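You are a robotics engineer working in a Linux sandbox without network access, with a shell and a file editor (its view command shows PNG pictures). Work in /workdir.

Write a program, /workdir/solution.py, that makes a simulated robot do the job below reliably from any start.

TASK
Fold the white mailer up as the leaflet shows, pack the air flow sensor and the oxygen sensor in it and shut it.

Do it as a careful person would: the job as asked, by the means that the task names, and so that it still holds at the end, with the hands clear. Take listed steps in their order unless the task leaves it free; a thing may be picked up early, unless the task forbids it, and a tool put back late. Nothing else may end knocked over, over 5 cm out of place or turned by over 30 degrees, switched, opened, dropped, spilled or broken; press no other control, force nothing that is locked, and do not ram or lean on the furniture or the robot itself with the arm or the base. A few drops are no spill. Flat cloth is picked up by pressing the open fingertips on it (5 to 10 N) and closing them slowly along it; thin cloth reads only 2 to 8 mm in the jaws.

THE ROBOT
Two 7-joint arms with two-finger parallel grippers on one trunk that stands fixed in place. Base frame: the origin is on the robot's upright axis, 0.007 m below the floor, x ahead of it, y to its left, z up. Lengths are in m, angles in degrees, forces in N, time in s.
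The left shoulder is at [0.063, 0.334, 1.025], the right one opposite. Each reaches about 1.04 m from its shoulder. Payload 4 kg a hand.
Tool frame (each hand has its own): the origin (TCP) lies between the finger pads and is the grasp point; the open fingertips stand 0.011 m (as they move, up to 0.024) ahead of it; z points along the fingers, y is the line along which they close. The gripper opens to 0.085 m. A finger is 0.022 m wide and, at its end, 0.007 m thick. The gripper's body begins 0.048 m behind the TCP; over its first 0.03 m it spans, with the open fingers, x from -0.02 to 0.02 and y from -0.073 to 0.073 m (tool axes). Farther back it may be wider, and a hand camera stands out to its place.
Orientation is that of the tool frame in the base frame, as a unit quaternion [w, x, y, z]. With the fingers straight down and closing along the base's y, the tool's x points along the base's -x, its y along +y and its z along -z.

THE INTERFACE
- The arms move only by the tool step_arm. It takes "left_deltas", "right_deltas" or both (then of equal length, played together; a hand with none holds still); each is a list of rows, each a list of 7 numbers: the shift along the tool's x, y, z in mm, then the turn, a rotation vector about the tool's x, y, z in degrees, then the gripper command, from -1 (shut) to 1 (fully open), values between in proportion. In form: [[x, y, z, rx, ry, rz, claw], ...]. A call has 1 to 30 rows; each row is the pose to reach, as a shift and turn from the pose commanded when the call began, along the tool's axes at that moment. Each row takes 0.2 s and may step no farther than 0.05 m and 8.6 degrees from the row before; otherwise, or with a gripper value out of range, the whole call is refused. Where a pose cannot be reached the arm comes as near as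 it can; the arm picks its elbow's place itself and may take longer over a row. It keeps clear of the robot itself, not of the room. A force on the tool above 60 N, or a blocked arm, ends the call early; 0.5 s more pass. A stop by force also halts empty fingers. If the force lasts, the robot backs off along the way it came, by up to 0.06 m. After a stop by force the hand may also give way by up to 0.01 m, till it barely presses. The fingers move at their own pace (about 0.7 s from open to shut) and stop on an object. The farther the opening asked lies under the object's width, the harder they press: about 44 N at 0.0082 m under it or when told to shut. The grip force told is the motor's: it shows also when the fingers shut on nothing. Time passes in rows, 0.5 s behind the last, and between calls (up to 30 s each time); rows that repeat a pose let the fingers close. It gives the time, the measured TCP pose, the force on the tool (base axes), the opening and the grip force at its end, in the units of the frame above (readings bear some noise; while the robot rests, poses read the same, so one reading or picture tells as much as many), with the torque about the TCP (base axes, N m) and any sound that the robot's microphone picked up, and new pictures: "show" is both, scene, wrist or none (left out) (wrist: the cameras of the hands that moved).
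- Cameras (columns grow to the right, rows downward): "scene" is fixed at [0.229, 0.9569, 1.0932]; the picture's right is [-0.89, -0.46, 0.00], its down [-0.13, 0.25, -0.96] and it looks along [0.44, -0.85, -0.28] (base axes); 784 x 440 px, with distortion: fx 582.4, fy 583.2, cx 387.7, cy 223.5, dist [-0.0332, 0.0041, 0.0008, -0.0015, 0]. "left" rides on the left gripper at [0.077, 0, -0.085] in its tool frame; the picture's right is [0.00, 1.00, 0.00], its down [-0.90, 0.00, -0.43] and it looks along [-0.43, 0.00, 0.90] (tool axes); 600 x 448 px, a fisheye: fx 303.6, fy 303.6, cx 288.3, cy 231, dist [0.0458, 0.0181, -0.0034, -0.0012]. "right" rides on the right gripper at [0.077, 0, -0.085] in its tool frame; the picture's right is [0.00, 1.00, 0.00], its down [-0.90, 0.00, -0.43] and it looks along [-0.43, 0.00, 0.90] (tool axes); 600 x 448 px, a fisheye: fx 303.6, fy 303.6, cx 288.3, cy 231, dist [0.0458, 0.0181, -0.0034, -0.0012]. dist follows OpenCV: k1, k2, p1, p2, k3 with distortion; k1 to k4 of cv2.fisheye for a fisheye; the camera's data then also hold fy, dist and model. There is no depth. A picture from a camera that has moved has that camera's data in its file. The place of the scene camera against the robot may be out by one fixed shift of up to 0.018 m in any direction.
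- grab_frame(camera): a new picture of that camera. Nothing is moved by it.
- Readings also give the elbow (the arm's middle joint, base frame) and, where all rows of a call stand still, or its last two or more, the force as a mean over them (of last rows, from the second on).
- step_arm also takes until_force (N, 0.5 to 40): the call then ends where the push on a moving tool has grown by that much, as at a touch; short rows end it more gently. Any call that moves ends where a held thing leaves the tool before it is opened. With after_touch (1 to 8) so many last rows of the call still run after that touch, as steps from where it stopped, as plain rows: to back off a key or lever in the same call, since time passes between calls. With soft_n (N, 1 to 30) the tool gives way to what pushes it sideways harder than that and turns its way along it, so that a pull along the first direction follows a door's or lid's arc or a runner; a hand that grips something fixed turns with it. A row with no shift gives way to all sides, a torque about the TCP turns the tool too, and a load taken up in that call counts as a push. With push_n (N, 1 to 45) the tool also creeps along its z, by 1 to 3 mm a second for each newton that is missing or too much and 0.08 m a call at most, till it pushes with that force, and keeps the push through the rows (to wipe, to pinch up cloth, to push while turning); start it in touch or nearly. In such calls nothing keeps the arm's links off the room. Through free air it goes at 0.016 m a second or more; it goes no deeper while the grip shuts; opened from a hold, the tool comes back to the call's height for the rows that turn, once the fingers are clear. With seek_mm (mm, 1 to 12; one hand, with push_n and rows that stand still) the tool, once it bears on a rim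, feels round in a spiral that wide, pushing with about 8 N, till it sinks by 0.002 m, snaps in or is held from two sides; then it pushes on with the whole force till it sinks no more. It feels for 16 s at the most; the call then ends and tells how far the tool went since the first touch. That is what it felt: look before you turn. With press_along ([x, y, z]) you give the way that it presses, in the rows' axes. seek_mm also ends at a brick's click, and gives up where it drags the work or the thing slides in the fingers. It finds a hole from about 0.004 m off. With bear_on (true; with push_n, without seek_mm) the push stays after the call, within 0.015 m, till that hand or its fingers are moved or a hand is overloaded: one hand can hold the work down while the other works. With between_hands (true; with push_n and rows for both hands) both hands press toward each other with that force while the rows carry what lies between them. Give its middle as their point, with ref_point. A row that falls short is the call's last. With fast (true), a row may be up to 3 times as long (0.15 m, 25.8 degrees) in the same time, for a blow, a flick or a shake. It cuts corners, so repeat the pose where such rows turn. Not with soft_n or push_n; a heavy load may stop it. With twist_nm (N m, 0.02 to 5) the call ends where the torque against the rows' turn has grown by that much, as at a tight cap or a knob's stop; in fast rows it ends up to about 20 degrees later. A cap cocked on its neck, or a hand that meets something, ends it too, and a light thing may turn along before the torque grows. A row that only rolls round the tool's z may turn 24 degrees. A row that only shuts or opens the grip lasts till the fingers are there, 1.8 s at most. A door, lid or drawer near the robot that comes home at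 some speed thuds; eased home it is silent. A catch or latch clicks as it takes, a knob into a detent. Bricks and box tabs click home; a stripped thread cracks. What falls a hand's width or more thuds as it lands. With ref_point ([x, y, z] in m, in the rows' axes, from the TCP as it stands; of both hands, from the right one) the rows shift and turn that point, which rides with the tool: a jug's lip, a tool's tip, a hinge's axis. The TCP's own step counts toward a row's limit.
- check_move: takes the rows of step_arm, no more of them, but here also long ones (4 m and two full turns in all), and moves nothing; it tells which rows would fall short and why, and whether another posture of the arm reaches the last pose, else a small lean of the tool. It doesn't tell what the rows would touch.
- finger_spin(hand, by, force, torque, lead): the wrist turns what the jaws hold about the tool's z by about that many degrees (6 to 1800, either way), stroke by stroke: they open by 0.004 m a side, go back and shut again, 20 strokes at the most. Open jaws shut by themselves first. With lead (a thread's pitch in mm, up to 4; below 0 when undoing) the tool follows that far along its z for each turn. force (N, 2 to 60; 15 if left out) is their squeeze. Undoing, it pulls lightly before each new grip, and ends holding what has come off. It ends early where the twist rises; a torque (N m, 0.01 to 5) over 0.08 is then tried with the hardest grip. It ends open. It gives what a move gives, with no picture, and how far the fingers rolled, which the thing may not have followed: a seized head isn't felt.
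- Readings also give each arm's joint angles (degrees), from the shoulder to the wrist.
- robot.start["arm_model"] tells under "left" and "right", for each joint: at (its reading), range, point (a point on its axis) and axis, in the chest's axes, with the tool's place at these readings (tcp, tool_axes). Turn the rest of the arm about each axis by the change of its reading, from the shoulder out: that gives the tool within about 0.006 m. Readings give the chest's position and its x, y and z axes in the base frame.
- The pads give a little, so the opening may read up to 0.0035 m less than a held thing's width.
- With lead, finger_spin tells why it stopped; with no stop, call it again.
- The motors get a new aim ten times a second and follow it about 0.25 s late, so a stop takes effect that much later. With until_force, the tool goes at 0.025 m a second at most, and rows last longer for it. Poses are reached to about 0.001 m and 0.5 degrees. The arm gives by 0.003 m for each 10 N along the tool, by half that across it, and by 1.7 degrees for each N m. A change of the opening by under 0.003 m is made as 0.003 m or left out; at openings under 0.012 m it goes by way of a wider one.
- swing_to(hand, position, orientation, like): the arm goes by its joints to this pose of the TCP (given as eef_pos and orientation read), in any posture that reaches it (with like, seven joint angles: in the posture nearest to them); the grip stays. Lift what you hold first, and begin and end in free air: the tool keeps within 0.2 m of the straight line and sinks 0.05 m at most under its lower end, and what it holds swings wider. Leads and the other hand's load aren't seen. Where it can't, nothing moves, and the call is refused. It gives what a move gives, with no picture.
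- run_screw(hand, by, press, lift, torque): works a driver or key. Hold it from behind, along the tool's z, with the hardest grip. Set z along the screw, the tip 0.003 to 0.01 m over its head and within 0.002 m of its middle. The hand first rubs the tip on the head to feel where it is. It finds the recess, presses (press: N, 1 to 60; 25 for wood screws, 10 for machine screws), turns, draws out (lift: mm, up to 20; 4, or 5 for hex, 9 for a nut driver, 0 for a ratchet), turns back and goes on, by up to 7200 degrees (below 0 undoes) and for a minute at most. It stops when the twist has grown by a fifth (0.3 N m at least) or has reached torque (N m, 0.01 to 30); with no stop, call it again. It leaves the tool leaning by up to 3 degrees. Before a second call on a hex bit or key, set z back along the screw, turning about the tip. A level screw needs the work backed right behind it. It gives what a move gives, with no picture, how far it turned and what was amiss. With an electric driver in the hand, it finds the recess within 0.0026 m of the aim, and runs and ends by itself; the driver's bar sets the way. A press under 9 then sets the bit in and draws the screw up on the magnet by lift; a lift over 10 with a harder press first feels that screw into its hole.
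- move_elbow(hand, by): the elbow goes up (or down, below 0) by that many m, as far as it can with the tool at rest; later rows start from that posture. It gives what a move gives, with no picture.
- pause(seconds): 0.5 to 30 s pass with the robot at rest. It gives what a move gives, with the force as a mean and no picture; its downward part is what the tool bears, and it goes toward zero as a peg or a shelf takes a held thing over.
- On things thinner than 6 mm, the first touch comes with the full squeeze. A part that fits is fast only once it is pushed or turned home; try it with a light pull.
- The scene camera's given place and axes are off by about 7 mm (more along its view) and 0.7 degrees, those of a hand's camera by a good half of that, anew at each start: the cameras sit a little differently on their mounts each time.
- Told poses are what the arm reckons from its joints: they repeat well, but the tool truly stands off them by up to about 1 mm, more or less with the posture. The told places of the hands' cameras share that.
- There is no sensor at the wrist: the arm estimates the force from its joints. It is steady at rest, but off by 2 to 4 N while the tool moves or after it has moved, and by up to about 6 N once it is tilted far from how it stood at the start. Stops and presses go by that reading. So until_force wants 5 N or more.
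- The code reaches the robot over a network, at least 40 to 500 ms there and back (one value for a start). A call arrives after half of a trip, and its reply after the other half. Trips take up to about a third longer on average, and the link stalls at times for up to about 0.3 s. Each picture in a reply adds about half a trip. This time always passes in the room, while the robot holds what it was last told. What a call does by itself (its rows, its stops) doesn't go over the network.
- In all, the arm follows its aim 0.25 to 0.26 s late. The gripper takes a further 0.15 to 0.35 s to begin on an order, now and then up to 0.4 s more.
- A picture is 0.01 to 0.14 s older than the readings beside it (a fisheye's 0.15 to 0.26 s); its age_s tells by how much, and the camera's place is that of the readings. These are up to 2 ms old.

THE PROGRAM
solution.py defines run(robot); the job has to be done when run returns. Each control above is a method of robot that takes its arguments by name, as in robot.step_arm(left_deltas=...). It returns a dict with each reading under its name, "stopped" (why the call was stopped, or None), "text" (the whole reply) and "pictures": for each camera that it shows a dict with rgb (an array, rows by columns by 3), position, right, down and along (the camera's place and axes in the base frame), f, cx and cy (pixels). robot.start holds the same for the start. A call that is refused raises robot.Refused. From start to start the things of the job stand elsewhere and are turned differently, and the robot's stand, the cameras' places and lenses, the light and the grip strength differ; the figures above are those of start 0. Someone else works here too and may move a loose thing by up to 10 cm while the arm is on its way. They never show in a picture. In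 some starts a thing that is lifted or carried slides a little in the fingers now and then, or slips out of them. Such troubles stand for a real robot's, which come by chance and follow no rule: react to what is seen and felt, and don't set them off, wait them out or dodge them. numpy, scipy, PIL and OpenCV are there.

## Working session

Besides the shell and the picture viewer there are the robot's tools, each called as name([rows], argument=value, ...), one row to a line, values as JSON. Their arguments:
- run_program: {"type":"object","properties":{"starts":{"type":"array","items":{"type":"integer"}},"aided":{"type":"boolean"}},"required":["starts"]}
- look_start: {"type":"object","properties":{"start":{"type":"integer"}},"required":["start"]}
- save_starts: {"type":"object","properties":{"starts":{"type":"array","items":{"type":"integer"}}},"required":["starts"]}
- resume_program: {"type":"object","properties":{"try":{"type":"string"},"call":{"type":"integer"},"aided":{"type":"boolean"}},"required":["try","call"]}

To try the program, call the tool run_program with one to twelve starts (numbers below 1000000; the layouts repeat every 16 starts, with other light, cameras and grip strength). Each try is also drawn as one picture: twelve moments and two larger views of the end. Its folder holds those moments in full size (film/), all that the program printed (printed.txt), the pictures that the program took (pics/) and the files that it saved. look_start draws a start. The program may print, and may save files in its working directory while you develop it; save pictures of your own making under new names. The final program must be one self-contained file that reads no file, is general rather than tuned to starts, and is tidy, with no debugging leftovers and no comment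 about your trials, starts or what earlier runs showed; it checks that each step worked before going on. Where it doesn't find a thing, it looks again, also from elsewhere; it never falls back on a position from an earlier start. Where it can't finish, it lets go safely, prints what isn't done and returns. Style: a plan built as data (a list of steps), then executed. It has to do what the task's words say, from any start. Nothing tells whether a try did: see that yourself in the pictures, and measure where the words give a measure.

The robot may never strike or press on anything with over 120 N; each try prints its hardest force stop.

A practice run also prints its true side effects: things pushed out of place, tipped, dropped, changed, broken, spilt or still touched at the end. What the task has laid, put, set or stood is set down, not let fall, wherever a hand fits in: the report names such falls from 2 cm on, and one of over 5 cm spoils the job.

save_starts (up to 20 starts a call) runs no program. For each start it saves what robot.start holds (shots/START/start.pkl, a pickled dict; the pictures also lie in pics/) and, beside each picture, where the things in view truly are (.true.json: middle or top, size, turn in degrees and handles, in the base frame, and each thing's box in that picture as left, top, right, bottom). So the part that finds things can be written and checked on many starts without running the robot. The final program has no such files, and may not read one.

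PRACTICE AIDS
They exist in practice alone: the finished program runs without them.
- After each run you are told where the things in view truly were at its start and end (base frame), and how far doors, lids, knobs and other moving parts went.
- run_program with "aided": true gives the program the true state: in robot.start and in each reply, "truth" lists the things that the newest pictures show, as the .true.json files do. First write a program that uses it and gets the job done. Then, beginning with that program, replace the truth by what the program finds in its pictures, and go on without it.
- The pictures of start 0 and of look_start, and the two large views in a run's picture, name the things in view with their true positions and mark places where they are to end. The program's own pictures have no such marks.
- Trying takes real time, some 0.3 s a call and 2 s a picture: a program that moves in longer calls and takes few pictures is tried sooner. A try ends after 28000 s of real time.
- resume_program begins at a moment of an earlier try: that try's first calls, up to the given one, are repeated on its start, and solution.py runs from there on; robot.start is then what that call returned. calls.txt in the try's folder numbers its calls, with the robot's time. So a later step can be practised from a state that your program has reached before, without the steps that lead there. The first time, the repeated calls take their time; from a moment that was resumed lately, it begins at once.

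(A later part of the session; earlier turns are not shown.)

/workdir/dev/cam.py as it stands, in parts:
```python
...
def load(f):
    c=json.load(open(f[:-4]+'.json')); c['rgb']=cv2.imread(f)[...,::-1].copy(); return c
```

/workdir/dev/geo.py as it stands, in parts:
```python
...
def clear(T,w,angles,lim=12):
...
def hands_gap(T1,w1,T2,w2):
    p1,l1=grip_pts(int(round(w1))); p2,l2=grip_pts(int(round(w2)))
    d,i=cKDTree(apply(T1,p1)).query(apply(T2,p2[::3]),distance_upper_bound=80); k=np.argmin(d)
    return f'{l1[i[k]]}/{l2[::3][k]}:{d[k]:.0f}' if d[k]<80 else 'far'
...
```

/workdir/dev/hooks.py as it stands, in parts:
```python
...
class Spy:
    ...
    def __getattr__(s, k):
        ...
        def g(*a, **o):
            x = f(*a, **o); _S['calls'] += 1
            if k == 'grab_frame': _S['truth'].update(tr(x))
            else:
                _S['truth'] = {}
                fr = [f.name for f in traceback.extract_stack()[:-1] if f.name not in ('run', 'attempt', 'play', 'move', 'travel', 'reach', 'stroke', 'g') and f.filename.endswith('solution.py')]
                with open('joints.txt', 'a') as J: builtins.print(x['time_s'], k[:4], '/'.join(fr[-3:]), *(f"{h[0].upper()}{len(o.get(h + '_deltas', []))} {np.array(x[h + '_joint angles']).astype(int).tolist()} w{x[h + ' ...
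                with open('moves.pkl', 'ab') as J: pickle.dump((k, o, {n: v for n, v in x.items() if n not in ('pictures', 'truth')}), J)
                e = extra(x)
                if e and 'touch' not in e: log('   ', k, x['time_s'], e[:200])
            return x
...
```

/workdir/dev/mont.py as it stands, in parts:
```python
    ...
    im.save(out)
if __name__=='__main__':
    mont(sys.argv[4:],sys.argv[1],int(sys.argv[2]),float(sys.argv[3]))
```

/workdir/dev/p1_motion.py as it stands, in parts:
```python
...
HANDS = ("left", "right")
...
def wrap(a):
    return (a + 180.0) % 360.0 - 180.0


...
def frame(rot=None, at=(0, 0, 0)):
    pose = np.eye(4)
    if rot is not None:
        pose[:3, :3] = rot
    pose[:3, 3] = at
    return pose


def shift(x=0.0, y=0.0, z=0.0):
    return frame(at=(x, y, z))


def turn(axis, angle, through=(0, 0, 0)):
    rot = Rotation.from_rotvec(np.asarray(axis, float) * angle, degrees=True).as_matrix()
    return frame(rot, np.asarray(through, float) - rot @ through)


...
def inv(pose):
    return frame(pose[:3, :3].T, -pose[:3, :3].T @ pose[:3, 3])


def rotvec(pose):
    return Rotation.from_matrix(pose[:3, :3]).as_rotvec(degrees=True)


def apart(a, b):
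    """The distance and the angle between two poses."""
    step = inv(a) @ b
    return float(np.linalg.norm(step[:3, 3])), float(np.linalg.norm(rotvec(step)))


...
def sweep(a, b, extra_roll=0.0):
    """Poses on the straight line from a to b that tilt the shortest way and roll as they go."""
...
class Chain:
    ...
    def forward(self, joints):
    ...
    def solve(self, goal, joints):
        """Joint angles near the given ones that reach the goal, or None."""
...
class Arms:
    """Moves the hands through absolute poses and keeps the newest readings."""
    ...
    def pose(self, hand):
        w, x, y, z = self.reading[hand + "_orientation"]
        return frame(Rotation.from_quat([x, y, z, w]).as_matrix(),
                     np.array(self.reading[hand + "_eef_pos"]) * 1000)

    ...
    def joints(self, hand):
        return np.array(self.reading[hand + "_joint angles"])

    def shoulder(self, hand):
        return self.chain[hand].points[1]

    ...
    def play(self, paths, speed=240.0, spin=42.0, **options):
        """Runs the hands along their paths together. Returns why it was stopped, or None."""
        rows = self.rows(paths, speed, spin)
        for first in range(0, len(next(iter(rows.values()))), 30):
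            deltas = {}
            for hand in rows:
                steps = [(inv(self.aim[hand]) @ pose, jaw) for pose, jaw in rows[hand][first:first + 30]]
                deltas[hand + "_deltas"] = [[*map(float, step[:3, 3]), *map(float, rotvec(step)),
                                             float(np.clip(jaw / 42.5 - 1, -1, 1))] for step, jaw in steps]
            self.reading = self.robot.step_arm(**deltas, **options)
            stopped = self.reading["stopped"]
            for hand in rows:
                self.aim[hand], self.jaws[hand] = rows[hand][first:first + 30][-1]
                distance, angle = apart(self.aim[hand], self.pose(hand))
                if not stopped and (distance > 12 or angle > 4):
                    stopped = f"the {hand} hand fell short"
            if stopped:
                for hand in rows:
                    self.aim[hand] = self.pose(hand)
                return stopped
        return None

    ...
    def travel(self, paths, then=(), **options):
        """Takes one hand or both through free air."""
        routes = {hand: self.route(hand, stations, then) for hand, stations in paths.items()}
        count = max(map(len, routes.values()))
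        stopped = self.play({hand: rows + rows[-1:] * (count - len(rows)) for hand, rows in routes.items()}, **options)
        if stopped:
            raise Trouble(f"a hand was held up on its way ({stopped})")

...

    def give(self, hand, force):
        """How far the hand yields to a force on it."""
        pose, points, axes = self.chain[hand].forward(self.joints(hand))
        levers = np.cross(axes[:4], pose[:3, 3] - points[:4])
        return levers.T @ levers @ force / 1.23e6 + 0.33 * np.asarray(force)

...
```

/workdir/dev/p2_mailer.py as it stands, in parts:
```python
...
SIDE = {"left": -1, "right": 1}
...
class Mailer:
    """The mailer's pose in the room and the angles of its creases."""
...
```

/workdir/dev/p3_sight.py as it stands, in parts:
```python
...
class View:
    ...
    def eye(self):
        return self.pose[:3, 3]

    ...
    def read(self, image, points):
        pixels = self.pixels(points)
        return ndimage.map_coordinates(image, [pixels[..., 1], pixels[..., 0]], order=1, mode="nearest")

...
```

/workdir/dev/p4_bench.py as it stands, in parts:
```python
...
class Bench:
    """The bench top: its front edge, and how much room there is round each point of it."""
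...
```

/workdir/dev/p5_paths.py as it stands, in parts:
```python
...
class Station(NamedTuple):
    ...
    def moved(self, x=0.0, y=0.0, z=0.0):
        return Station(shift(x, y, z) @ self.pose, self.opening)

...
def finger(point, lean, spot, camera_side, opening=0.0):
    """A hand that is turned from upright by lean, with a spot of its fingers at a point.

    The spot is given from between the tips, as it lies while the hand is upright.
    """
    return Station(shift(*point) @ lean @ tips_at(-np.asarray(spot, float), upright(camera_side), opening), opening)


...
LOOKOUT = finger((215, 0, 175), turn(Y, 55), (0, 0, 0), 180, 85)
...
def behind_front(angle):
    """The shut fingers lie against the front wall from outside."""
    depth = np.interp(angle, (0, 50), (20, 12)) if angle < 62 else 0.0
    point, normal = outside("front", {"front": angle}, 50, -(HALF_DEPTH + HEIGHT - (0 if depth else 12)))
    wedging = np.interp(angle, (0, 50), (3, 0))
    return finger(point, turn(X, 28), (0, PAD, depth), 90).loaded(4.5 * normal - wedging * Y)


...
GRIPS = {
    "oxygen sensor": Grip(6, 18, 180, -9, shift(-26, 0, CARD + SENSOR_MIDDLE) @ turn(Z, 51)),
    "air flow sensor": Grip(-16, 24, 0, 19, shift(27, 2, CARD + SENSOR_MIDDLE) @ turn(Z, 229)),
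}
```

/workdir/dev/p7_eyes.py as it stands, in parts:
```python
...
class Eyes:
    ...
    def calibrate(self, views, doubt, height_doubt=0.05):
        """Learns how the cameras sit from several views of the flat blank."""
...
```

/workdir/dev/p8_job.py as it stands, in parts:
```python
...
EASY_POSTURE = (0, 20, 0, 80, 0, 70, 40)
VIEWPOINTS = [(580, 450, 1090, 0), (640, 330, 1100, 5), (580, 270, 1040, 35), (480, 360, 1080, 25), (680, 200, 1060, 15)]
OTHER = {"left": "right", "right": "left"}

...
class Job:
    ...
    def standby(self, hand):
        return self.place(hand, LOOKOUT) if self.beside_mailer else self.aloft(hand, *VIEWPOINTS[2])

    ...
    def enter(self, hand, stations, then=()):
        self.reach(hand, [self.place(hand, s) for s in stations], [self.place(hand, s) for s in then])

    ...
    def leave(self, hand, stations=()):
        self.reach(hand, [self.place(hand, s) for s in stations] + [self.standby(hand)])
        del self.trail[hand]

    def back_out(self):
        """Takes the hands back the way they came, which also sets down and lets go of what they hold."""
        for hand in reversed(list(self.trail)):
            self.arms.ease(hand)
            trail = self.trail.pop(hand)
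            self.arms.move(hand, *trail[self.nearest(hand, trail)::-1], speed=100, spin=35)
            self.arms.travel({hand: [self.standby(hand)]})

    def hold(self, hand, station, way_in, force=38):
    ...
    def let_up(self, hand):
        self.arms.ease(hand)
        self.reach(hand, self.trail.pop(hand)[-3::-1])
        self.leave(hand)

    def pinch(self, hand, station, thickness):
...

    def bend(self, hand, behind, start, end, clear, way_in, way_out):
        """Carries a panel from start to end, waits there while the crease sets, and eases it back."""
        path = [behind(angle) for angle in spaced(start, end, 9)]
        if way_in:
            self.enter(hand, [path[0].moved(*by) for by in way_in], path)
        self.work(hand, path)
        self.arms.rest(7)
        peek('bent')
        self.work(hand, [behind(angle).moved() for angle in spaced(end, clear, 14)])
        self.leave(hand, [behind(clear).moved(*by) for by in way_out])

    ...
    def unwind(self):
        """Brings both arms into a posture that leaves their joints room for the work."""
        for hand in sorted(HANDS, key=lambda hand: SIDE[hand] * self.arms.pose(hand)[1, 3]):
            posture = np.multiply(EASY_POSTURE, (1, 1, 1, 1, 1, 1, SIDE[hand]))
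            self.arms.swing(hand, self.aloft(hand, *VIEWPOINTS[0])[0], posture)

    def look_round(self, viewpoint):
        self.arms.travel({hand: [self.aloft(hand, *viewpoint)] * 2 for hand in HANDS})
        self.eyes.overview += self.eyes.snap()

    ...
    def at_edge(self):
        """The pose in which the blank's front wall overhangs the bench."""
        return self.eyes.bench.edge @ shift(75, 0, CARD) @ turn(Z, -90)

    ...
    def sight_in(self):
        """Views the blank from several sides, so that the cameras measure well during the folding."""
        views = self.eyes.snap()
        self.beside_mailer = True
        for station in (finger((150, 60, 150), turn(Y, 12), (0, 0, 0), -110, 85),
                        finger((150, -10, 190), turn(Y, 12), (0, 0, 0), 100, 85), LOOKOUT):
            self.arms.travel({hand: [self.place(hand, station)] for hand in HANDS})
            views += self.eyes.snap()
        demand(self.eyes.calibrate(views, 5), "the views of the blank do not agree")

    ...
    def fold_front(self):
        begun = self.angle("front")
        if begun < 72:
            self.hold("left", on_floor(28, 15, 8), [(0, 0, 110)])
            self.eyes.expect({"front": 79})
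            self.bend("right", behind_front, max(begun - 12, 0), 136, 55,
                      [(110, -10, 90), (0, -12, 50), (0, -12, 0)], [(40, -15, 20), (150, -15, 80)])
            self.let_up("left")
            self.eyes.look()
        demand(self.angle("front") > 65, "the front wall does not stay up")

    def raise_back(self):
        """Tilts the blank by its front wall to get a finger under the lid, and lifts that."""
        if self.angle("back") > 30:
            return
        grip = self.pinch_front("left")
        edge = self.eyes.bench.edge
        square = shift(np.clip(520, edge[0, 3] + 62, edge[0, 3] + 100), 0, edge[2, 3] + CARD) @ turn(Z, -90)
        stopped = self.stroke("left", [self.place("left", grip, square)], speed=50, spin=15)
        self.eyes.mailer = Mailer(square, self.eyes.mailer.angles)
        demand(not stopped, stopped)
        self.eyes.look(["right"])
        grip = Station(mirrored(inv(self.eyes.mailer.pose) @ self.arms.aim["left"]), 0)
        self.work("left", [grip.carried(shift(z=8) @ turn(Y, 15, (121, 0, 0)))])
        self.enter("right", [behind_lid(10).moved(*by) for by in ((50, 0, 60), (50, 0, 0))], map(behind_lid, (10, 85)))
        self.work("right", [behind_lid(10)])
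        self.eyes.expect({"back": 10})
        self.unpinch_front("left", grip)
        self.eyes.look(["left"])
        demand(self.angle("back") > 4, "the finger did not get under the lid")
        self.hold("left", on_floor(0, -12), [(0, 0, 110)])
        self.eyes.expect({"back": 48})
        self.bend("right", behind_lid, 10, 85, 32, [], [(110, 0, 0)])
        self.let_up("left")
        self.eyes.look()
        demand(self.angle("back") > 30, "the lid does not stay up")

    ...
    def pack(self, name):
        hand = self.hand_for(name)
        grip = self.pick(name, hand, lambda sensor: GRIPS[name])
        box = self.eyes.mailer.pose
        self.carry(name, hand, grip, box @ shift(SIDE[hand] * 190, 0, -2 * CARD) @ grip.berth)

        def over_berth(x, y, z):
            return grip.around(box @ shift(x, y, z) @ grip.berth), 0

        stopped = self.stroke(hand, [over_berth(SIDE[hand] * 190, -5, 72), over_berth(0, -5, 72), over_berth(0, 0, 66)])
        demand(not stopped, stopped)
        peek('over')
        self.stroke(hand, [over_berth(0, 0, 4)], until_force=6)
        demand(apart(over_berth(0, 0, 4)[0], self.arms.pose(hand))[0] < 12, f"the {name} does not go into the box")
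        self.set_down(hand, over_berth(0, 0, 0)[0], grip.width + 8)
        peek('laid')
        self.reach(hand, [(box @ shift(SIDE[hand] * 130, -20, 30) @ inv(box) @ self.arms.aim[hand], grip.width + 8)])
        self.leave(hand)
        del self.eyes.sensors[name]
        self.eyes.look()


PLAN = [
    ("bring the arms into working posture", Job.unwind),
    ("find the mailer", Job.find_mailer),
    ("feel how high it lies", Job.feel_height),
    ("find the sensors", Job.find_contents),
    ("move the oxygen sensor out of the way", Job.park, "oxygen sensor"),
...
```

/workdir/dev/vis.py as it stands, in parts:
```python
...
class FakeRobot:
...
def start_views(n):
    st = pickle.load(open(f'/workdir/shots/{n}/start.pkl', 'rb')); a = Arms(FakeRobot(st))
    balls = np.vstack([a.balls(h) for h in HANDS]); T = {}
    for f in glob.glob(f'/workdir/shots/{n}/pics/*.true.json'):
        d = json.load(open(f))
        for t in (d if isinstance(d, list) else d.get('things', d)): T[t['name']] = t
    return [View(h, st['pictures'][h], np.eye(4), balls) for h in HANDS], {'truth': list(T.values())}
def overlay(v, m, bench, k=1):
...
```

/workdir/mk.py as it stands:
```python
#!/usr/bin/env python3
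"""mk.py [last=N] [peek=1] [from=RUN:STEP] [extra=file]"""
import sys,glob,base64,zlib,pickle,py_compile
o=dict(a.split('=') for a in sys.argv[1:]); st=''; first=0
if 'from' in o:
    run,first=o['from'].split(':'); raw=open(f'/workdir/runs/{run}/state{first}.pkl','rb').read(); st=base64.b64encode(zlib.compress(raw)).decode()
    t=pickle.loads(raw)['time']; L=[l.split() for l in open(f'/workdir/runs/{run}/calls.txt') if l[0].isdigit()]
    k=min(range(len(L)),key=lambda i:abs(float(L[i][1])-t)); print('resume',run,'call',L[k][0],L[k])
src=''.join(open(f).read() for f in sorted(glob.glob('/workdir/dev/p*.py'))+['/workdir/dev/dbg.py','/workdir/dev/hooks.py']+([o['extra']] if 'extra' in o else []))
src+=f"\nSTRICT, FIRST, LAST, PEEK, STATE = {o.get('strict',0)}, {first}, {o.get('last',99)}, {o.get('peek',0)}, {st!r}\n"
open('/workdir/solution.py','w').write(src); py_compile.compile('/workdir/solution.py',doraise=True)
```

```bash
cd /workdir && grep -v paus runs/032*/joints.txt; python3 -c "
import pickle;s=pickle.load(open('shots/9/start.pkl','rb'));print(s['arm_model']['right'])"
```

```text
162.9 step sight_in L10 [-26,52,-69,88,43,65,105] w85 f[0,1,2] R10 [-10,53,-57,73,34,68,124] w85 f[-1,1,-1]
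168.8 step sight_in L19 [-12,26,-34,99,5,53,-18] w85 f[0,0,0] R19 [2,31,-22,86,0,59,-5] w85 f[1,0,-1]
174.0 step sight_in L12 [-65,67,-77,107,12,44,80] w85 f[-3,1,2] R12 [-44,63,-63,88,-1,57,96] w85 f[-2,1,0]
179.7 step fold_front/hold/enter L17 [19,53,-15,80,10,54,-42] w85 f[0,1,0]
181.0 step fold_front/hold L2 [19,53,-15,80,9,53,-42] w85 f[-1,2,2]
182.0 step fold_front/hold/bear L2 [20,53,-15,81,10,51,-43] w86 f[-1,2,19]
186.2 step fold_front/bend/enter R17 [52,45,-7,128,-66,-29,17] w0 f[2,1,0]
190.2 step fold_front/bend/work R17 [48,39,1,116,-98,-16,61] w0 f[-1,0,3]
200.5 step fold_front/bend/work R7 [56,36,4,124,-88,-17,44] w0 f[3,1,-1]
206.3 step fold_front/bend/leave R17 [-28,111,-145,110,-91,-108,175] w64 f[1,-1,-1]
{'at': [-24.8, 42.15, -59.64, 77.83, 36.01, 79.86, 145.93], 'range': [[-175.0, 175.0], [-126.0, 126.0], [-175.0, 175.0], [2.0, 145.0], [-175.0, 175.0], [-117.0, 117.0], [-175.0, 175.0]], 'point': [[0.06, -0.33, -0.1284], [0.0577, -0.3349, 0.0], [0.1832, -0.3999, 0.156], [0.309, -0.4545, 0.3157], [0.4765, -0.3346, 0.2828], [0.5627, -0.2759, 0.2643], [0.5627, -0.2757, 0.0968]], 'axis': [[0.0, 0.0, 1.0], [0.4195, 0.9078, 0.0], [-0.6091, 0.2815, -0.7414], [-0.3687, 0.7272, 0.579], [-0.8148, -0.5527, 0.1753], [-0.5613, 0.8276, 0.0002], [-0.0005, -0.0005, 1.0]], 'slides': [False, False, False, False, False, False, False], 'tcp': [0.5628, -0.2756, -0.0452], 'tool_axes': [[-1.0, -0.0014, -0.0005], [-0.0014, 1.0, 0.0005], [0.0005, 0.0005, -1.0]]}
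```

```bash
cd /workdir && cat > tmp/t5.py <<'E'
exec(open('/workdir/dev/vis.py').read())
def moves(run):
    f=open(f'/workdir/runs/{run}/moves.pkl','rb'); o=[]
    while True:
        try: o.append(pickle.load(f))
        except EOFError: return o
st=pickle.load(open('/workdir/shots/11/start.pkl','rb')); a=Arms(FakeRobot(st))
M=moves(sys.argv[1])
for (k0,o0,r0),(k,o,r) in zip(M,M[1:]):
    for h in HANDS:
        if h+'_deltas' in o and len(o[h+'_deltas'])>4:
            a.reading=r0; P=a.pose(h); q=a.joints(h); c=a.chain[h]
            for row in o[h+'_deltas']:
                q2=c.solve(P@shift(*row[:3])@turn(row[3:6],1),q)
                if q2 is None: print('fail'); break
                q=q2
            a.reading=r; Q=a.joints(h)
            pose,pts,ax=c.forward(Q); J=np.vstack([np.cross(ax,pose[:3,3]-pts).T/300,ax.T]); n=np.linalg.svd(J)[2][-1]; n*=np.sign(n[0])
            print(h,q.astype(int),Q.astype(int),'null',np.round(n*100).astype(int),'n.q %.0f'%(n@Q))
E
python3 tmp/t5.py 032_start11
```

```text
left [-26  52 -69  88  43  64 105] [-26  52 -69  88  43  65 105] null [ 14 -34  57   1 -53 -32  39] n.q -64
right [-10  53 -58  73  34  68 123] [-10  53 -57  73  34  68 124] null [ 19 -27  62   1 -57 -22  36] n.q -41
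left [-13  26 -36  99   6  53 -19] [-12  26 -34  99   5  53 -18] null [ 43 -15  67   2 -43  -3  40] n.q -42
right [  2  31 -22  86   0  60  -5] [  2  31 -22  86   0  59  -5] null [ 41 -11  69   2 -45   0  37] n.q -19
left [-64  66 -75 106  10  44  82] [-65  67 -77 107  12  44  80] null [  6 -32  37   0 -63  -8  60] n.q -18
right [-44  63 -62  88  -2  57  97] [-44  63 -63  88  -1  57  96] null [ 14 -30  51   1 -61   2  51] n.q -6
left [ 19  53 -14  80   8  53 -41] [ 19  53 -15  80  10  54 -42] null [ 32  -9  60   2 -59  -6  43] n.q -34
right [ 57  44   0 128 -62 -24  13] [ 52  45  -7 128 -66 -29  17] null [ 47  -6  64   2  25  41 -37] n.q -16
right [ 47  39   1 116 -97 -17  60] [ 48  39   1 116 -98 -16  61] null [ 48  -1  68   2 -33  40  20] n.q 65
right [ 55  35   3 124 -87 -18  44] [ 56  36   4 124 -88 -17  44] null [53  0 73  2 -7 42 -3] n.q 33
fail
right [ -38  102 -128  110  -98  -91  175] [ -28  111 -145  110  -91 -108  175] null [ 40  24 -61   1  24 -59  -5] n.q 138
```

```bash
cd /workdir && cat > dev/dry.py <<'E'
"""dry.py EDGE_X SLANT DY DYAW [clear] [first=N] [last=N] [all]: kinematic dry run"""
exec(open('/workdir/dev/vis.py').read())
ST=pickle.load(open('/workdir/shots/11/start.pkl','rb')); ST.pop('pictures')
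log=peek=lambda *a:None
def demand(h,c): pass
Arms.bear=lambda s,h,f:None
class Fake:
    class Refused(Exception): pass
    def __init__(s):
        s.start=ST; a=Arms(FakeRobot(ST)); s.c=a.chain; s.q={h:a.joints(h) for h in HANDS}; s.P={h:a.pose(h) for h in HANDS}; s.w={h:85. for h in HANDS}; s.hook=lambda h:None; s.n=0
    def read(s):
        r=dict(ST); r['stopped']=None; r['text']='click'
        for h in HANDS:
            x,y,z,w=Rotation.from_matrix(s.P[h][:3,:3]).as_quat()
            r.update({h+'_eef_pos':s.P[h][:3,3]/1000,h+'_orientation':[w,x,y,z],h+'_opening':s.w[h]/1000,h+'_joint angles':s.q[h],h+'_elbow':s.c[h].forward(s.q[h])[1][3]/1000})
        return r
    def step_arm(s,**o):
        H=[h for h in HANDS if h+'_deltas' in o]; P0=dict(s.P)
        for rows in zip(*(o[h+'_deltas'] for h in H)):
            s.n+=1
            for h,row in zip(H,rows):
                P=P0[h]@shift(*row[:3])@turn(row[3:6],1); d,a=apart(P,s.P[h]); assert d<=50 and a<=8.6,(d,a)
                s.P[h]=P; s.w[h]=(row[6]+1)*42.5; q=s.c[h].solve(P,s.q[h]); s.bad=q is None
                if q is not None: s.q[h]=q
                s.hook(h)
        return s.read()
    def pause(s,seconds): s.n+=seconds*5; return s.read()
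    def swing_to(s,hand,position,orientation,like=None):
        w,x,y,z=orientation; P=frame(Rotation.from_quat([x,y,z,w]).as_matrix(),np.multiply(position,1000)); c=s.c[hand]; q=np.array(like,float)
        for p in sweep(c.forward(q)[0],P): q=c.solve(p,q)
        for _ in range(20): q=c.solve(P,q+0.2*(like-q))
        s.q[hand]=q; s.P[hand]=P; return s.read()
def dry(ex,slant,dy,dyaw,clr=False,first=7,last=99,every=False,sens=((680,-400,100),(600,420,-100))):
    f=Fake(); j=Job(f); e=j.eyes; e.bench=Bench(shift(ex,0,740)@turn(Z,slant)); e.mailer=Mailer(shift(0,dy)@j.at_edge()@turn(Z,dyaw))
    e.sensors={n:shift(x,y,751)@turn(Z,a) for n,(x,y,a) in zip(GRIPS,sens)}
    e.look=lambda *a,**k:[]; e.snap=lambda *a:[]; e.calibrate=lambda *a:True; j.spot_sensor=lambda n,h:e.sensors[n]
    if 'patch' in globals(): patch(j)
    j.unwind(); j.look_round(VIEWPOINTS[2]); actual=[dict(e.mailer.angles)]; rec={}
    def hook(h):
        fr=sys._getframe(); names=[]
        while fr: names.append(fr.f_code.co_name); fr=fr.f_back
        if 'work' in names: actual[0]=dict(e.mailer.angles)
        key=(h[0].upper(),'/'.join(n for n in names[::-1][3:] if n not in ('hook','step_arm','play','move','travel','reach','stroke')))
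        r=rec.setdefault(key,dict(m=999,s=999,bad=0,c={},g=(99,''))); q=f.q[h]
        m=np.abs(q[:,None]-f.c[h].limits).min(1)
        if m.min()<r['m']: r['m']=m.min(); r['j']=m.argmin()+1
        r['s']=min(r['s'],q[5]); r['bad']+=f.bad; r['q']=q
        if clr:
            g=hands_gap(f.P['left'],f.w['left'],f.P['right'],f.w['right'])
            if g!='far': r['g']=min(r['g'],(float(g.split(':')[1]),g))
            if 'work' not in names:
                import re
                for n,d in re.findall(r' ?([a-z /+-]+):(-?\d+)',clear(inv(e.mailer.pose)@f.P[h],f.w[h],actual[0],6)): r['c'][n]=min(r['c'].get(n,99),int(d))
    f.hook=hook; out=[]
    for k,(what,act,*args) in list(enumerate(PLAN))[7:last+1]:
        rec.clear(); c0=clr; clr=clr and k>=first; act(j,*args); clr=c0
        for (h,n),r in rec.items():
            if k>=first and (every or r['m']<8 or r['s']<15 or r['bad'] or r['c'] or r['g'][0]<15):
                out.append(f"{k} {act.__name__} {h} {n} j{r['j']}:{r['m']:.0f} j6>{r['s']:.0f} {'BAD '*bool(r['bad'])}{r['q'].astype(int).tolist()} {r['c'] or ''} {r['g'][1] if r['g'][0]<15 else ''}".replace(', ',','))
        if any(r['bad'] for r in rec.values()): break
    return out+[f"end {f.n/5:.0f}s {[f.q[h].astype(int).tolist() for h in HANDS]}"]
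if __name__=='__main__':
    o=dict(a.split('=') for a in sys.argv[5:] if '=' in a)
    print('\n'.join(dry(*map(float,sys.argv[1:5]),'clear' in sys.argv,int(o.get('first',7)),int(o.get('last',99)),'all' in sys.argv)))
E
export OMP_NUM_THREADS=1 OPENBLAS_NUM_THREADS=1; time python3 dev/dry.py 435 0 30 7; python3 dev/dry.py 500 0 0 0
```

```text
8 fold_front R bend/enter j4:6 j6>-57 [25,56,-44,128,-71,-57,33]  
8 fold_front R bend/work j4:19 j6>-56 [20,47,-47,123,-82,-51,48]  
8 fold_front R bend/leave j5:1 j6>-58 [-46,67,-69,88,-174,-58,-89]  
9 raise_back R enter j5:1 j6>-55 [-23,85,-58,55,-174,-46,-91]  
9 raise_back R work j5:1 j6>-45 [-19,85,-58,56,-174,-42,-94]  
9 raise_back R bend/work j5:0 j6>-51 [-25,91,-71,59,-174,-47,-87]  
9 raise_back R bend/leave j5:1 j6>-59 [-54,65,-70,96,-174,-51,-91]  
10 fold_back R bend/enter j5:1 j6>-61 [-35,93,-74,55,-174,-61,-82]  
10 fold_back R bend/work j5:0 j6>-59 [-32,97,-81,68,-174,-50,-83]  
10 fold_back R bend/leave j5:0 j6>-64 [-54,65,-70,96,-174,-51,-91]  
11 fold_ears R bend/enter j5:1 j6>-61 [-52,75,-56,121,-173,-12,-82]  
11 fold_ears R bend/work j5:1 j6>-54 [-43,75,-58,108,-173,-24,-84]  
11 fold_ears R bend/leave j5:1 j6>-51 [-54,65,-70,96,-174,-51,-91]  
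12 fold_ears R hold/enter j5:1 j6>-49 [-22,52,-37,102,-172,-30,-99]  
12 fold_ears R hold j5:3 j6>-29 [-21,54,-36,103,-172,-28,-98]  
12 fold_ears L bend/work j4:22 j6>6 [-33,64,-39,109,-38,30,136]  
12 fold_ears R let_up j5:2 j6>-40 [-29,46,-43,101,-172,-40,-98]  
12 fold_ears R let_up/leave j5:1 j6>-51 [-54,65,-70,96,-174,-51,-91]  
13 roll_side R square_walls/enter j5:1 j6>-49 [17,38,-20,94,-155,-44,-50]  
13 roll_side R square_walls/pinch/work j5:20 j6>-43 [20,44,-16,97,-151,-34,-54]  
13 roll_side R work j5:20 j6>-35 [20,44,-16,97,-152,-34,-54]  
13 roll_side L work j7:2 j6>47 [62,48,52,98,-46,49,-171]  
13 roll_side L pinch/work j7:3 j6>55 [56,54,47,92,-47,54,-171]  
13 roll_side L leave j7:2 j6>43 [-51,59,-61,96,-7,51,100]  
13 roll_side R leave j5:0 j6>-51 [-54,65,-70,96,-175,-51,-90]  
14 roll_side R enter j5:0 j6>-51 [-51,73,-56,98,-170,-41,9]  
14 roll_side R work j5:4 j6>-51 [27,39,-5,96,-167,-37,-41]  
14 roll_side R pinch/work j5:7 j6>-43 [22,46,-10,91,-168,-42,-38]  
14 roll_side R leave j5:0 j6>-51 [-54,65,-70,96,-175,-51,-90]  
15 pack R pick j5:0 j6>-78 [-26,67,-43,58,-146,-67,91]  
15 pack R carry j5:7 j6>-69 [26,41,2,101,-168,-33,-73]  
15 pack R  j5:6 j6>-57 [32,31,0,93,-168,-52,-78]  
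15 pack R set_down j5:6 j6>-60 [42,44,0,73,-169,-60,-87]  
15 pack R leave j5:0 j6>-51 [-54,65,-70,96,-175,-51,-90]  
17 fold_flap R enter j5:0 j6>-54 [-45,92,-84,89,-166,-45,85]  
17 fold_flap R pinch/work j5:9 j6>-44 [-40,91,-84,91,-165,-39,84]  
17 fold_flap R work j2:1 j6>-39 [-47,102,-86,106,-147,-20,130]  
17 fold_flap R leave j5:0 j6>-51 [-54,65,-70,96,-175,-51,-90]  
18 fold_wing R bend/enter j5:0 j6>-60 [-49,97,-76,76,-175,-60,-77]  
18 fold_wing R bend/work j5:0 j6>-58 [-45,98,-75,89,-174,-43,-78]  
18 fold_wing R bend/leave j5:0 j6>-55 [-54,65,-70,96,-174,-51,-90]  
19 fold_wing R pinch_front/enter j5:0 j6>-52 [29,38,-11,93,-170,-49,-134]  
19 fold_wing R pinch_front/pinch/work j5:5 j6>-48 [29,43,-10,93,-170,-44,-134]  
19 fold_wing R unpinch_front/work j5:5 j6>-44 [29,43,-10,93,-170,-44,-134]  
19 fold_wing R unpinch_front/leave j5:0 j6>-52 [-54,65,-70,96,-175,-51,-90]  
20 shut_lid R enter j5:0 j6>-85 [-32,97,-83,62,-175,-72,-155]  
20 shut_lid R work j5:0 j6>-71 [-34,78,-63,112,-172,-13,-91]  
20 shut_lid R leave j5:2 j6>-51 [-54,66,-72,96,-172,-51,-92]  
end 361s [[-49, 56, -55, 96, -13, 52, 106], [-54, 66, -72, 96, -172, -51, -92]]
8 fold_front R bend/enter j4:12 j6>-43 [29,50,-29,121,-76,-42,35]  
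8 fold_front R bend/work j4:25 j6>-41 [25,42,-29,117,-90,-38,54]  
8 fold_front R bend/leave j7:0 j6>-53 BAD [-52,72,-95,110,-113,-52,174]  
end 35s [[-38, 54, -40, 85, -25, 61, 113], [-52, 72, -95, 110, -113, -52, 174]]
real	0m2.858s
user	0m2.830s
sys	0m0.028s
```

```bash
cd /workdir && sed -i 's/turn(X, 28), (0, PAD, depth), 90)/turn(X, 28), (0, PAD, depth), -90)/' dev/p5_paths.py; export OMP_NUM_THREADS=1 OPENBLAS_NUM_THREADS=1; for a in "405 0 -40 -7" "405 7 40 7" "435 0 30 7" "520 0 0 0"; do echo $a; python3 dev/dry.py $a last=8 all first=8 | grep ' R '; done
```

```text
405 0 -40 -7
8 fold_front R bend/enter j7:0 j6>-17 BAD [75,44,16,133,-65,-16,174]  
8 fold_front R bend/work j7:0 j6>-15 [90,41,46,131,-58,5,174]  
8 fold_front R bend/leave j7:0 j6>-1 BAD [-40,36,-18,113,-47,61,141]  
405 7 40 7
8 fold_front R bend/enter j4:2 j6>-21 [66,44,11,133,-35,-20,169]  
8 fold_front R bend/work j7:4 j6>-18 [73,36,25,129,-31,-5,170]  
8 fold_front R bend/leave j7:3 j6>-8 [-12,47,-5,84,-46,79,134]  
435 0 30 7
8 fold_front R bend/enter j4:4 j6>-15 [69,45,16,129,-41,-15,169]  
8 fold_front R bend/work j7:4 j6>-13 [75,39,32,125,-37,0,170]  
8 fold_front R bend/leave j7:2 j6>-3 [-13,45,0,89,-51,77,136]  
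520 0 0 0
8 fold_front R bend/enter j7:12 j6>-5 [65,48,25,120,-28,-4,157]  
8 fold_front R bend/work j7:13 j6>-3 [67,42,33,116,-25,6,159]  
8 fold_front R bend/leave j7:6 j6>3 [-19,48,-7,81,-49,74,128]  
```

```bash
cd /workdir && cat > tmp/t6.py <<'E'
__name__='x'; exec(open('/workdir/dev/dry.py').read())
c=Fake().c['right']
def post(P,j3,q0):
    def res(q):
        F=c.forward(q)[0]; return np.r_[(F-P)[:3,3]/5,rotvec(inv(F)@P),q[2]-j3]
    best=None
    for j5 in (-90,0,90):
        for j7 in (-120,0,120):
            r=optimize.least_squares(res,[0,50,j3,110,j5,40,j7],bounds=([-200,0,-200,0,-200,0,-250],[200,150,200,160,200,130,250]))
            if r.cost<1e-3: return np.round(wrap(r.x)).astype(int).tolist()
for x in (480,595):
  for side in (90,180,-90):
    for a in (0,136):
        st=behind_front(a); P=shift(x,0,742)@turn(Z,-90)@st.pose@turn(Z,-(side+90))
        print(x,side,a,*[post(P,j3,None) for j3 in (-30,-60,-90)])
E
python3 tmp/t6.py
```

```text
480 90 0 [39, 50, -30, 130, 105, 47, -160] [22, 66, -60, 130, 105, 76, -152] [15, 96, -90, 130, 113, 116, -140]
480 90 136 [29, 42, -30, 121, 92, 40, -133] [11, 56, -60, 121, 98, 66, -131] [5, 84, -90, 121, 108, 103, -124]
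480 180 0 [39, 50, -30, 130, 105, 47, -70] [22, 66, -60, 130, 105, 76, -62] [15, 96, -90, 130, 113, 116, -50]
480 180 136 [29, 42, -30, 121, 92, 40, -43] [11, 56, -60, 121, 98, 66, -41] [5, 84, -90, 121, 108, 103, -34]
480 -90 0 [39, 50, -30, 130, 105, 47, 20] [22, 66, -60, 130, 105, 76, 28] [15, 96, -90, 130, 113, 116, 40]
480 -90 136 [29, 42, -30, 121, 92, 40, 47] [11, 56, -60, 121, 98, 66, 49] [5, 84, -90, 121, 108, 103, 57]
595 90 0 [25, 51, -30, 117, 102, 42, -137] [9, 67, -60, 117, 107, 70, -129] [2, 95, -90, 117, 120, 105, -115]
595 90 136 [19, 47, -30, 105, 84, 38, -109] [4, 61, -60, 105, 97, 62, -109] [-2, 85, -90, 105, 113, 95, -102]
595 180 0 [25, 51, -30, 117, 102, 42, -47] [9, 67, -60, 117, 107, 70, -39] [2, 95, -90, 117, 120, 105, -25]
595 180 136 [19, 47, -30, 105, 84, 38, -19] [4, 61, -60, 105, 97, 62, -20] [-2, 85, -90, 105, 113, 95, -12]
595 -90 0 [25, 51, -30, 117, 102, 42, 43] [8, 67, -60, 117, 107, 70, 51] [2, 95, -90, 117, 120, 105, 65]
595 -90 136 [19, 47, -30, 105, 84, 38, 71] [4, 61, -60, 105, 97, 62, 71] [-2, 85, -90, 105, 113, 95, 78]
```

```bash
cd /workdir && export OMP_NUM_THREADS=1 OPENBLAS_NUM_THREADS=1; cat > tmp/t7.py <<'E'
__name__='x'; exec(open('/workdir/dev/dry.py').read())
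c=Fake().c['right']
def go(poses,q):
    lo=999
    for P in poses:
        for p in sweep(c.forward(q)[0],P):
            q2=c.solve(p,q)
            if q2 is None: return q,-999
            q=q2; lo=min(lo,q[5])
    return q,lo
for side in (90,135,180):
 for q0 in ([-44,63,-63,88,-1,57,96],[-48,85,-87,88,20,60,90]):
  for via in (0,1):
    o=[]
    for x,y,yaw in ((480,-40,-97),(480,40,-83),(595,0,-90)):
        B=shift(x,y,742)@turn(Z,yaw); q,_=go([B@LOOKOUT.pose],np.array(q0,float))
        f=lambda a:behind_front(a).pose@turn(Z,-(side+90))
        v=[B@finger((160,-60,100),np.eye(4),(0,0,0),side).pose] if via else []
        q,lo=go(v+[B@shift(110,-10,90)@f(0),B@shift(0,-12,50)@f(0),B@shift(0,-12,0)@f(0),B@f(60),B@f(136)],q); o.append(f'{lo:.0f} {q.astype(int).tolist()}')
    print(side,q0[2],via,*o)
E
python3 tmp/t7.py
```

```text
90 -63 0 -999 [-43, 25, -57, 144, -34, -4, 58] -33 [47, 38, -4, 118, -94, -21, 54] -7 [65, 48, 41, 107, -53, 14, 8]
90 -63 1 -999 [66, 19, 30, 142, 43, 6, -87] -11 [70, 40, 28, 119, 27, 3, -71] -4 [52, 43, 20, 106, 20, 9, -59]
90 -87 0 -999 [-41, 23, -53, 144, 0, -3, 25] -17 [76, 42, 36, 119, -59, 5, 13] -5 [58, 45, 29, 107, -17, 9, -23]
90 -87 1 -999 [54, 18, 15, 142, 63, 11, -108] -16 [66, 39, 22, 119, 62, 5, -106] -6 [43, 42, 7, 106, 54, 15, -89]
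135 -63 0 -999 [-46, 26, -57, 143, -19, -1, 73] -21 [80, 45, 43, 119, -75, 9, 72] -5 [60, 46, 33, 107, -29, 10, 32]
135 -63 1 -999 [59, 18, 22, 142, 57, 9, -57] -13 [69, 40, 25, 119, 47, 4, -46] -5 [48, 43, 14, 106, 38, 11, -31]
135 -87 0 -999 [-45, 25, -56, 143, 15, -1, 39] -12 [73, 41, 32, 119, -27, 3, 27] -4 [54, 44, 24, 106, 4, 9, 0]
135 -87 1 -999 [39, 18, -3, 141, 72, 17, -73] 14 [57, 38, 8, 118, 80, 13, -76] -22 [70, 52, 51, 107, 112, -21, -114]
180 -63 0 -999 [-53, 29, -61, 141, -5, 2, 88] -14 [74, 42, 33, 119, -42, 3, 86] -4 [56, 44, 27, 107, -8, 9, 57]
180 -63 1 -999 [46, 18, 6, 142, 68, 14, -24] -18 [64, 39, 18, 119, 70, 7, -23] -11 [38, 42, 0, 106, 64, 19, -8]
180 -87 0 -999 [-54, 30, -63, 141, 29, 2, 53] -10 [72, 41, 30, 119, -4, 2, 49] -5 [50, 43, 18, 106, 28, 10, 22]
180 -87 1 -999 [22, 20, -23, 141, 77, 24, -34] 24 [35, 40, -20, 118, 89, 31, -35] 27 [23, 45, -22, 105, 80, 32, -18]
```

```bash
cd /workdir && export OMP_NUM_THREADS=1 OPENBLAS_NUM_THREADS=1; python3 - <<'E'
s=open('dev/dry.py').read()
s=s.replace('''    def swing_to(''','''    def move_elbow(s,hand,by): s.q[hand]=elbow_to(s.c[hand],s.q[hand],s.c[hand].forward(s.q[hand])[1][3,2]+by*1000); s.n+=10; return s.read()
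    def swing_to(''').replace('''class Fake:''','''def elbow_to(c,q,z):
    P=c.forward(q)[0]
    for _ in range(200):
        pose,pts,ax=c.forward(q); n=np.linalg.svd(np.vstack([np.cross(ax,pose[:3,3]-pts).T/300,ax.T]))[2][-1]
        if abs(pts[3,2]-z)<4: break
        n*=np.sign((c.forward(q+n*.1)[1][3,2]-pts[3,2])*(z-pts[3,2])); q2=c.solve(P,q+n*1.5)
        if q2 is None or np.abs(q2[:,None]-c.limits).min()<2: break
        q=q2
    return q
class Fake:''')
open('dev/dry.py','w').write(s)
s=open('tmp/t7.py').read(); s=s[:s.index('for side in')]+'''
for side in (90,180):
 for z0,z1 in ((1215,0),(1030,0),(950,0),(1215,1200),(1215,1120)):
    o=[]
    for x,y,yaw in ((480,-40,-97),(480,40,-83),(595,0,-90)):
        B=shift(x,y,742)@turn(Z,yaw); q,_=go([B@LOOKOUT.pose],np.array([-44,63,-63,88,-1,57,96],float)); q=elbow_to(c,q,z0)
        f=lambda a:behind_front(a).pose@turn(Z,-(side+90))
        v=B@finger((90,-100,100),np.eye(4),(0,0,0),side).pose
        q,l0=go([v],q)
        if z1: q=elbow_to(c,q,z1)
        q,lo=go([B@shift(0,-12,50)@f(0),B@shift(0,-12,0)@f(0),B@f(60),B@f(136)],q)
        q2,l2=go([B@f(55),B@shift(0,-20,40)@f(55),v,B@LOOKOUT.pose],q); o.append(f'{l0:.0f},{lo:.0f},{l2:.0f} {q.astype(int).tolist()} {q2[2]:.0f}')
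    print(side,z0,z1,*o)
'''
open('tmp/t7.py','w').write(s)
E
python3 tmp/t7.py
```

```text
90 1215 0 32,-8,4 [71, 39, 31, 126, 51, 4, -107] -72 40,-11,0 [70, 40, 27, 119, 36, 3, -81] -69 47,-5,6 [51, 43, 19, 106, 24, 10, -62] -64
90 1030 0 41,25,27 [45, 36, -4, 125, 86, 25, -138] -91 50,27,28 [41, 39, -13, 118, 88, 26, -125] -93 58,33,33 [23, 45, -23, 105, 80, 33, -108] -95
90 950 0 57,50,48 [20, 44, -40, 124, 92, 49, -138] -108 67,55,55 [17, 51, -51, 117, 96, 55, -124] -112 78,66,67 [2, 63, -63, 104, 98, 65, -109] -117
90 1215 1200 32,78,77 [6, 62, -69, 123, 98, 77, -136] -129 40,74,75 [9, 64, -69, 117, 101, 73, -121] -124 47,68,69 [1, 65, -65, 104, 99, 68, -108] -118
90 1215 1120 32,95,95 [3, 75, -82, 123, 102, 94, -133] -143 40,91,93 [6, 77, -82, 117, 106, 90, -117] -136 47,86,89 [-1, 78, -82, 104, 108, 86, -104] -131
180 1215 0 32,10,10 [64, 37, 21, 125, 76, 10, -40] -57 40,-22,-97 [82, 46, 46, 119, 101, -12, -60] 40 47,-8,13 [40, 42, 2, 106, 61, 17, -5] -61
180 1030 0 52,54,44 [17, 47, -45, 124, 93, 53, -48] -96 60,54,53 [17, 51, -49, 117, 96, 53, -34] -95 66,56,57 [6, 57, -53, 104, 94, 56, -20] -95
180 950 0 68,71,61 [8, 57, -63, 123, 97, 70, -47] -109 76,75,71 [9, 65, -70, 117, 101, 75, -31] -111 83,81,79 [-1, 74, -77, 104, 105, 80, -16] -116
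180 1215 1200 32,78,69 [6, 62, -69, 123, 98, 77, -46] -115 40,74,70 [9, 64, -69, 117, 101, 73, -31] -110 47,68,69 [1, 64, -65, 104, 99, 67, -18] -105
180 1215 1120 32,95,87 [3, 75, -81, 123, 102, 94, -43] -131 40,91,86 [6, 77, -82, 117, 106, 90, -27] -126 47,86,84 [-1, 78, -82, 104, 108, 85, -14] -122
```

```bash
cd /workdir && export OMP_NUM_THREADS=1 OPENBLAS_NUM_THREADS=1; sed -i 's/turn(X, 28), (0, PAD, depth), -90)/turn(X, 28), (0, PAD, depth), 90)/' dev/p5_paths.py; python3 - <<'E'
s=open('dev/p1_motion.py').read()
s=s.replace('''    def give(self''','''    def set_elbow(self, hand, height):
        """Brings the elbow to about this height over the shoulder."""
        by = self.shoulder(hand)[2] + height - self.reading[hand + "_elbow"][2] * 1000
        if abs(by) > 30:
            self.reading = self.robot.move_elbow(hand=hand, by=float(by) / 1000)

    def give(self''')
open('dev/p1_motion.py','w').write(s)
s=open('dev/p8_job.py').read()
s=s.replace('''        del self.trail[hand]

    def back_out''','''        del self.trail[hand]
        if self.beside_mailer:
            self.arms.set_elbow(hand, ELBOW)

    def back_out''').replace('''            self.arms.travel({hand: [self.standby(hand)]})
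''','''            self.leave(hand)
''').replace("OTHER = {","ELBOW = 130    # its height over the shoulder between the folds\nOTHER = {")
s=s.replace('''        if way_in:
            self.enter(hand, [path[0].moved(*by) for by in way_in], path)''','''        if way_in:
            self.enter(hand, [*via, *(path[0].moved(*by) for by in way_in)], path)''').replace("clear, way_in, way_out):","clear, way_in, way_out, via=()):").replace('''[behind(clear).moved(*by) for by in way_out])''','''[*(behind(clear).moved(*by) for by in way_out), *via])''')
s=s.replace('''            self.bend("right", behind_front, max(begun - 12, 0), 136, 55,
                      [(110, -10, 90), (0, -12, 50), (0, -12, 0)], [(40, -15, 20), (150, -15, 80)])''','''            self.arms.set_elbow("right", -60)
            self.bend("right", behind_front, max(begun - 12, 0), 136, 55, [(0, -12, 50), (0, -12, 0)], [(0, -15, 40)],
                      [finger((90, -100, 100), np.eye(4), (0, 0, 0), 90)])''')
s=s.replace('''        demand(self.eyes.calibrate(views, 5)''','''        for hand in HANDS:
            self.arms.set_elbow(hand, ELBOW)
        demand(self.eyes.calibrate(views, 5)''')
s=s.replace('''            posture = np.multiply(EASY_POSTURE, (1, 1, 1, 1, 1, 1, SIDE[hand]))
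''','').replace("[0], posture)","[0], EASY_POSTURE)")
open('dev/p8_job.py','w').write(s)
E
for a in "405 0 -40 -7" "405 7 40 7" "520 0 0 0"; do echo $a; python3 dev/dry.py $a | head -20; done
```

```text
405 0 -40 -7
11 fold_ears R bend/enter j4:21 j6>14 [-56,81,-62,124,44,14,61]  
11 fold_ears R bend/work j4:20 j6>3 [-48,85,-70,111,41,28,64]  
12 fold_ears L bend/enter j4:21 j6>12 [-55,79,-60,124,32,12,72]  
12 fold_ears L bend/work j4:20 j6>2 [-47,82,-66,111,31,25,73]  
20 shut_lid R work j4:16 j6>-19 [-34,78,-64,115,13,11,83]  
20 shut_lid R leave j4:29 j6>14 [-56,67,-74,99,9,50,85]  
end 364s [[-57, 70, -78, 99, 15, 51, 79], [-57, 72, -81, 99, 20, 51, 75]]
405 7 40 7
11 fold_ears R bend/enter j4:21 j6>12 [-55,78,-59,124,29,11,75]  
11 fold_ears R bend/work j4:19 j6>2 [-46,81,-65,111,27,24,76]  
12 fold_ears L bend/enter j4:21 j6>12 [-55,79,-60,124,33,12,72]  
12 fold_ears L bend/work j4:20 j6>2 [-47,82,-66,111,31,25,73]  
20 shut_lid R work j4:16 j6>-20 [-35,79,-65,114,20,11,75]  
20 shut_lid R leave j4:29 j6>14 [-57,70,-78,99,15,51,79]  
end 360s [[-57, 70, -78, 99, 15, 51, 79], [-57, 70, -78, 99, 15, 51, 79]]
520 0 0 0
11 fold_ears R bend/work j4:34 j6>14 [-41,83,-67,96,23,35,80]  
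12 fold_ears L bend/work j4:34 j6>14 [-40,79,-62,96,13,33,89]  
20 shut_lid R work j4:31 j6>-4 [-31,79,-63,99,5,22,89]  
end 361s [[-48, 71, -73, 83, 12, 58, 83], [-48, 72, -75, 83, 15, 58, 81]]
```

```bash
cd /workdir && export OMP_NUM_THREADS=1 OPENBLAS_NUM_THREADS=1; sed -i 's/np.clip(520, edge\[0, 3\] + 62, edge\[0, 3\] + 100)/np.clip(555, edge[0, 3] + 62, edge[0, 3] + 140)/' dev/p8_job.py; time python3 dev/dry.py 405 0 0 0 clear | cut -c1-260
```

```text
8 fold_front L hold j4:63 j6>52 [21,55,-20,81,16,52,-45] {'floor/pad+': -51,'left outer/pad-': 5,'table/pad+': -9} 
8 fold_front R bend/enter j4:14 j6>50 [34,54,-40,131,103,57,-159] {'front/pad-': 5,'table/pad-': -28} 
9 raise_back L  j4:36 j6>37 [18,45,-32,100,48,40,11] {'front/pad+': 0,'front/follower+': 0} 
9 raise_back R enter j2:34 j6>48 [-22,92,-73,47,25,52,79] {'table/pad+': -1} 
9 raise_back L hold j6:51 j6>65 [9,69,-55,76,58,65,108] {'floor/pad-': 0,'table/pad+': -9,'floor/pad+': -41} 
10 fold_back L hold j4:47 j6>35 [-27,62,-49,97,31,35,62] {'left inner/pad+': -18,'table/pad+': -9} 
11 fold_ears L hold j4:47 j6>35 [-27,61,-49,97,30,35,62] {'left inner/pad+': -18,'table/pad+': -9} 
11 fold_ears R bend/work j4:27 j6>9 [-45,85,-70,103,34,32,70]  
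12 fold_ears R hold j4:47 j6>40 [-31,66,-58,97,43,39,52] {'right inner/pad+': -18,'table/pad-': -9} 
12 fold_ears L bend/work j4:27 j6>9 [-43,80,-64,103,21,29,82]  
15 pack R pick j6:43 j6>56 [-15,61,-11,59,1,63,-71] {'table/pad+': 3} 
15 pack R carry j6:47 j6>56 [-4,54,-48,95,60,56,71] {'right wing/camera': -5} 
15 pack R set_down j6:41 j6>67 [18,57,-51,67,51,76,71] {'floor/pad-': 4,'lid/coupler+': 6,'left rim/coupler+': 4,'left inner/coupler+': 3,'left wing/coupler+': 5} 
16 pack L pick j6:48 j6>57 [-20,55,-36,89,61,58,56] {'table/pad+': 3} 
16 pack L set_down j7:37 j6>46 [1,55,-63,89,65,53,138] {'floor/pad-': 3} 
20 shut_lid L hold j4:51 j6>39 [8,43,-9,93,-20,39,-89] {'left front ear/pad-': -2,'left back ear/pad+': -2,'left outer/pad-': -1,'left rim/pad-': -2,'left inner/pad+': 1,'left outer/pad+': -10,'left rim/pad+': -1} 
20 shut_lid R work j4:24 j6>-11 [-33,78,-63,107,8,17,87]  
end 362s [[-52, 69, -73, 91, 11, 54, 84], [-53, 72, -78, 91, 17, 55, 78]]
real	0m15.957s
user	0m15.836s
sys	0m0.120s
```

```bash
cd /workdir && sed -i 's/SIDE\[hand\] \* 190/SIDE[hand] * 240/g' dev/p8_job.py; ./mk.py strict=6 peek=1 from=031_start11:7
```

```text
resume 031_start11 call 86 ['86', '158.9', 's', 'pause']
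```

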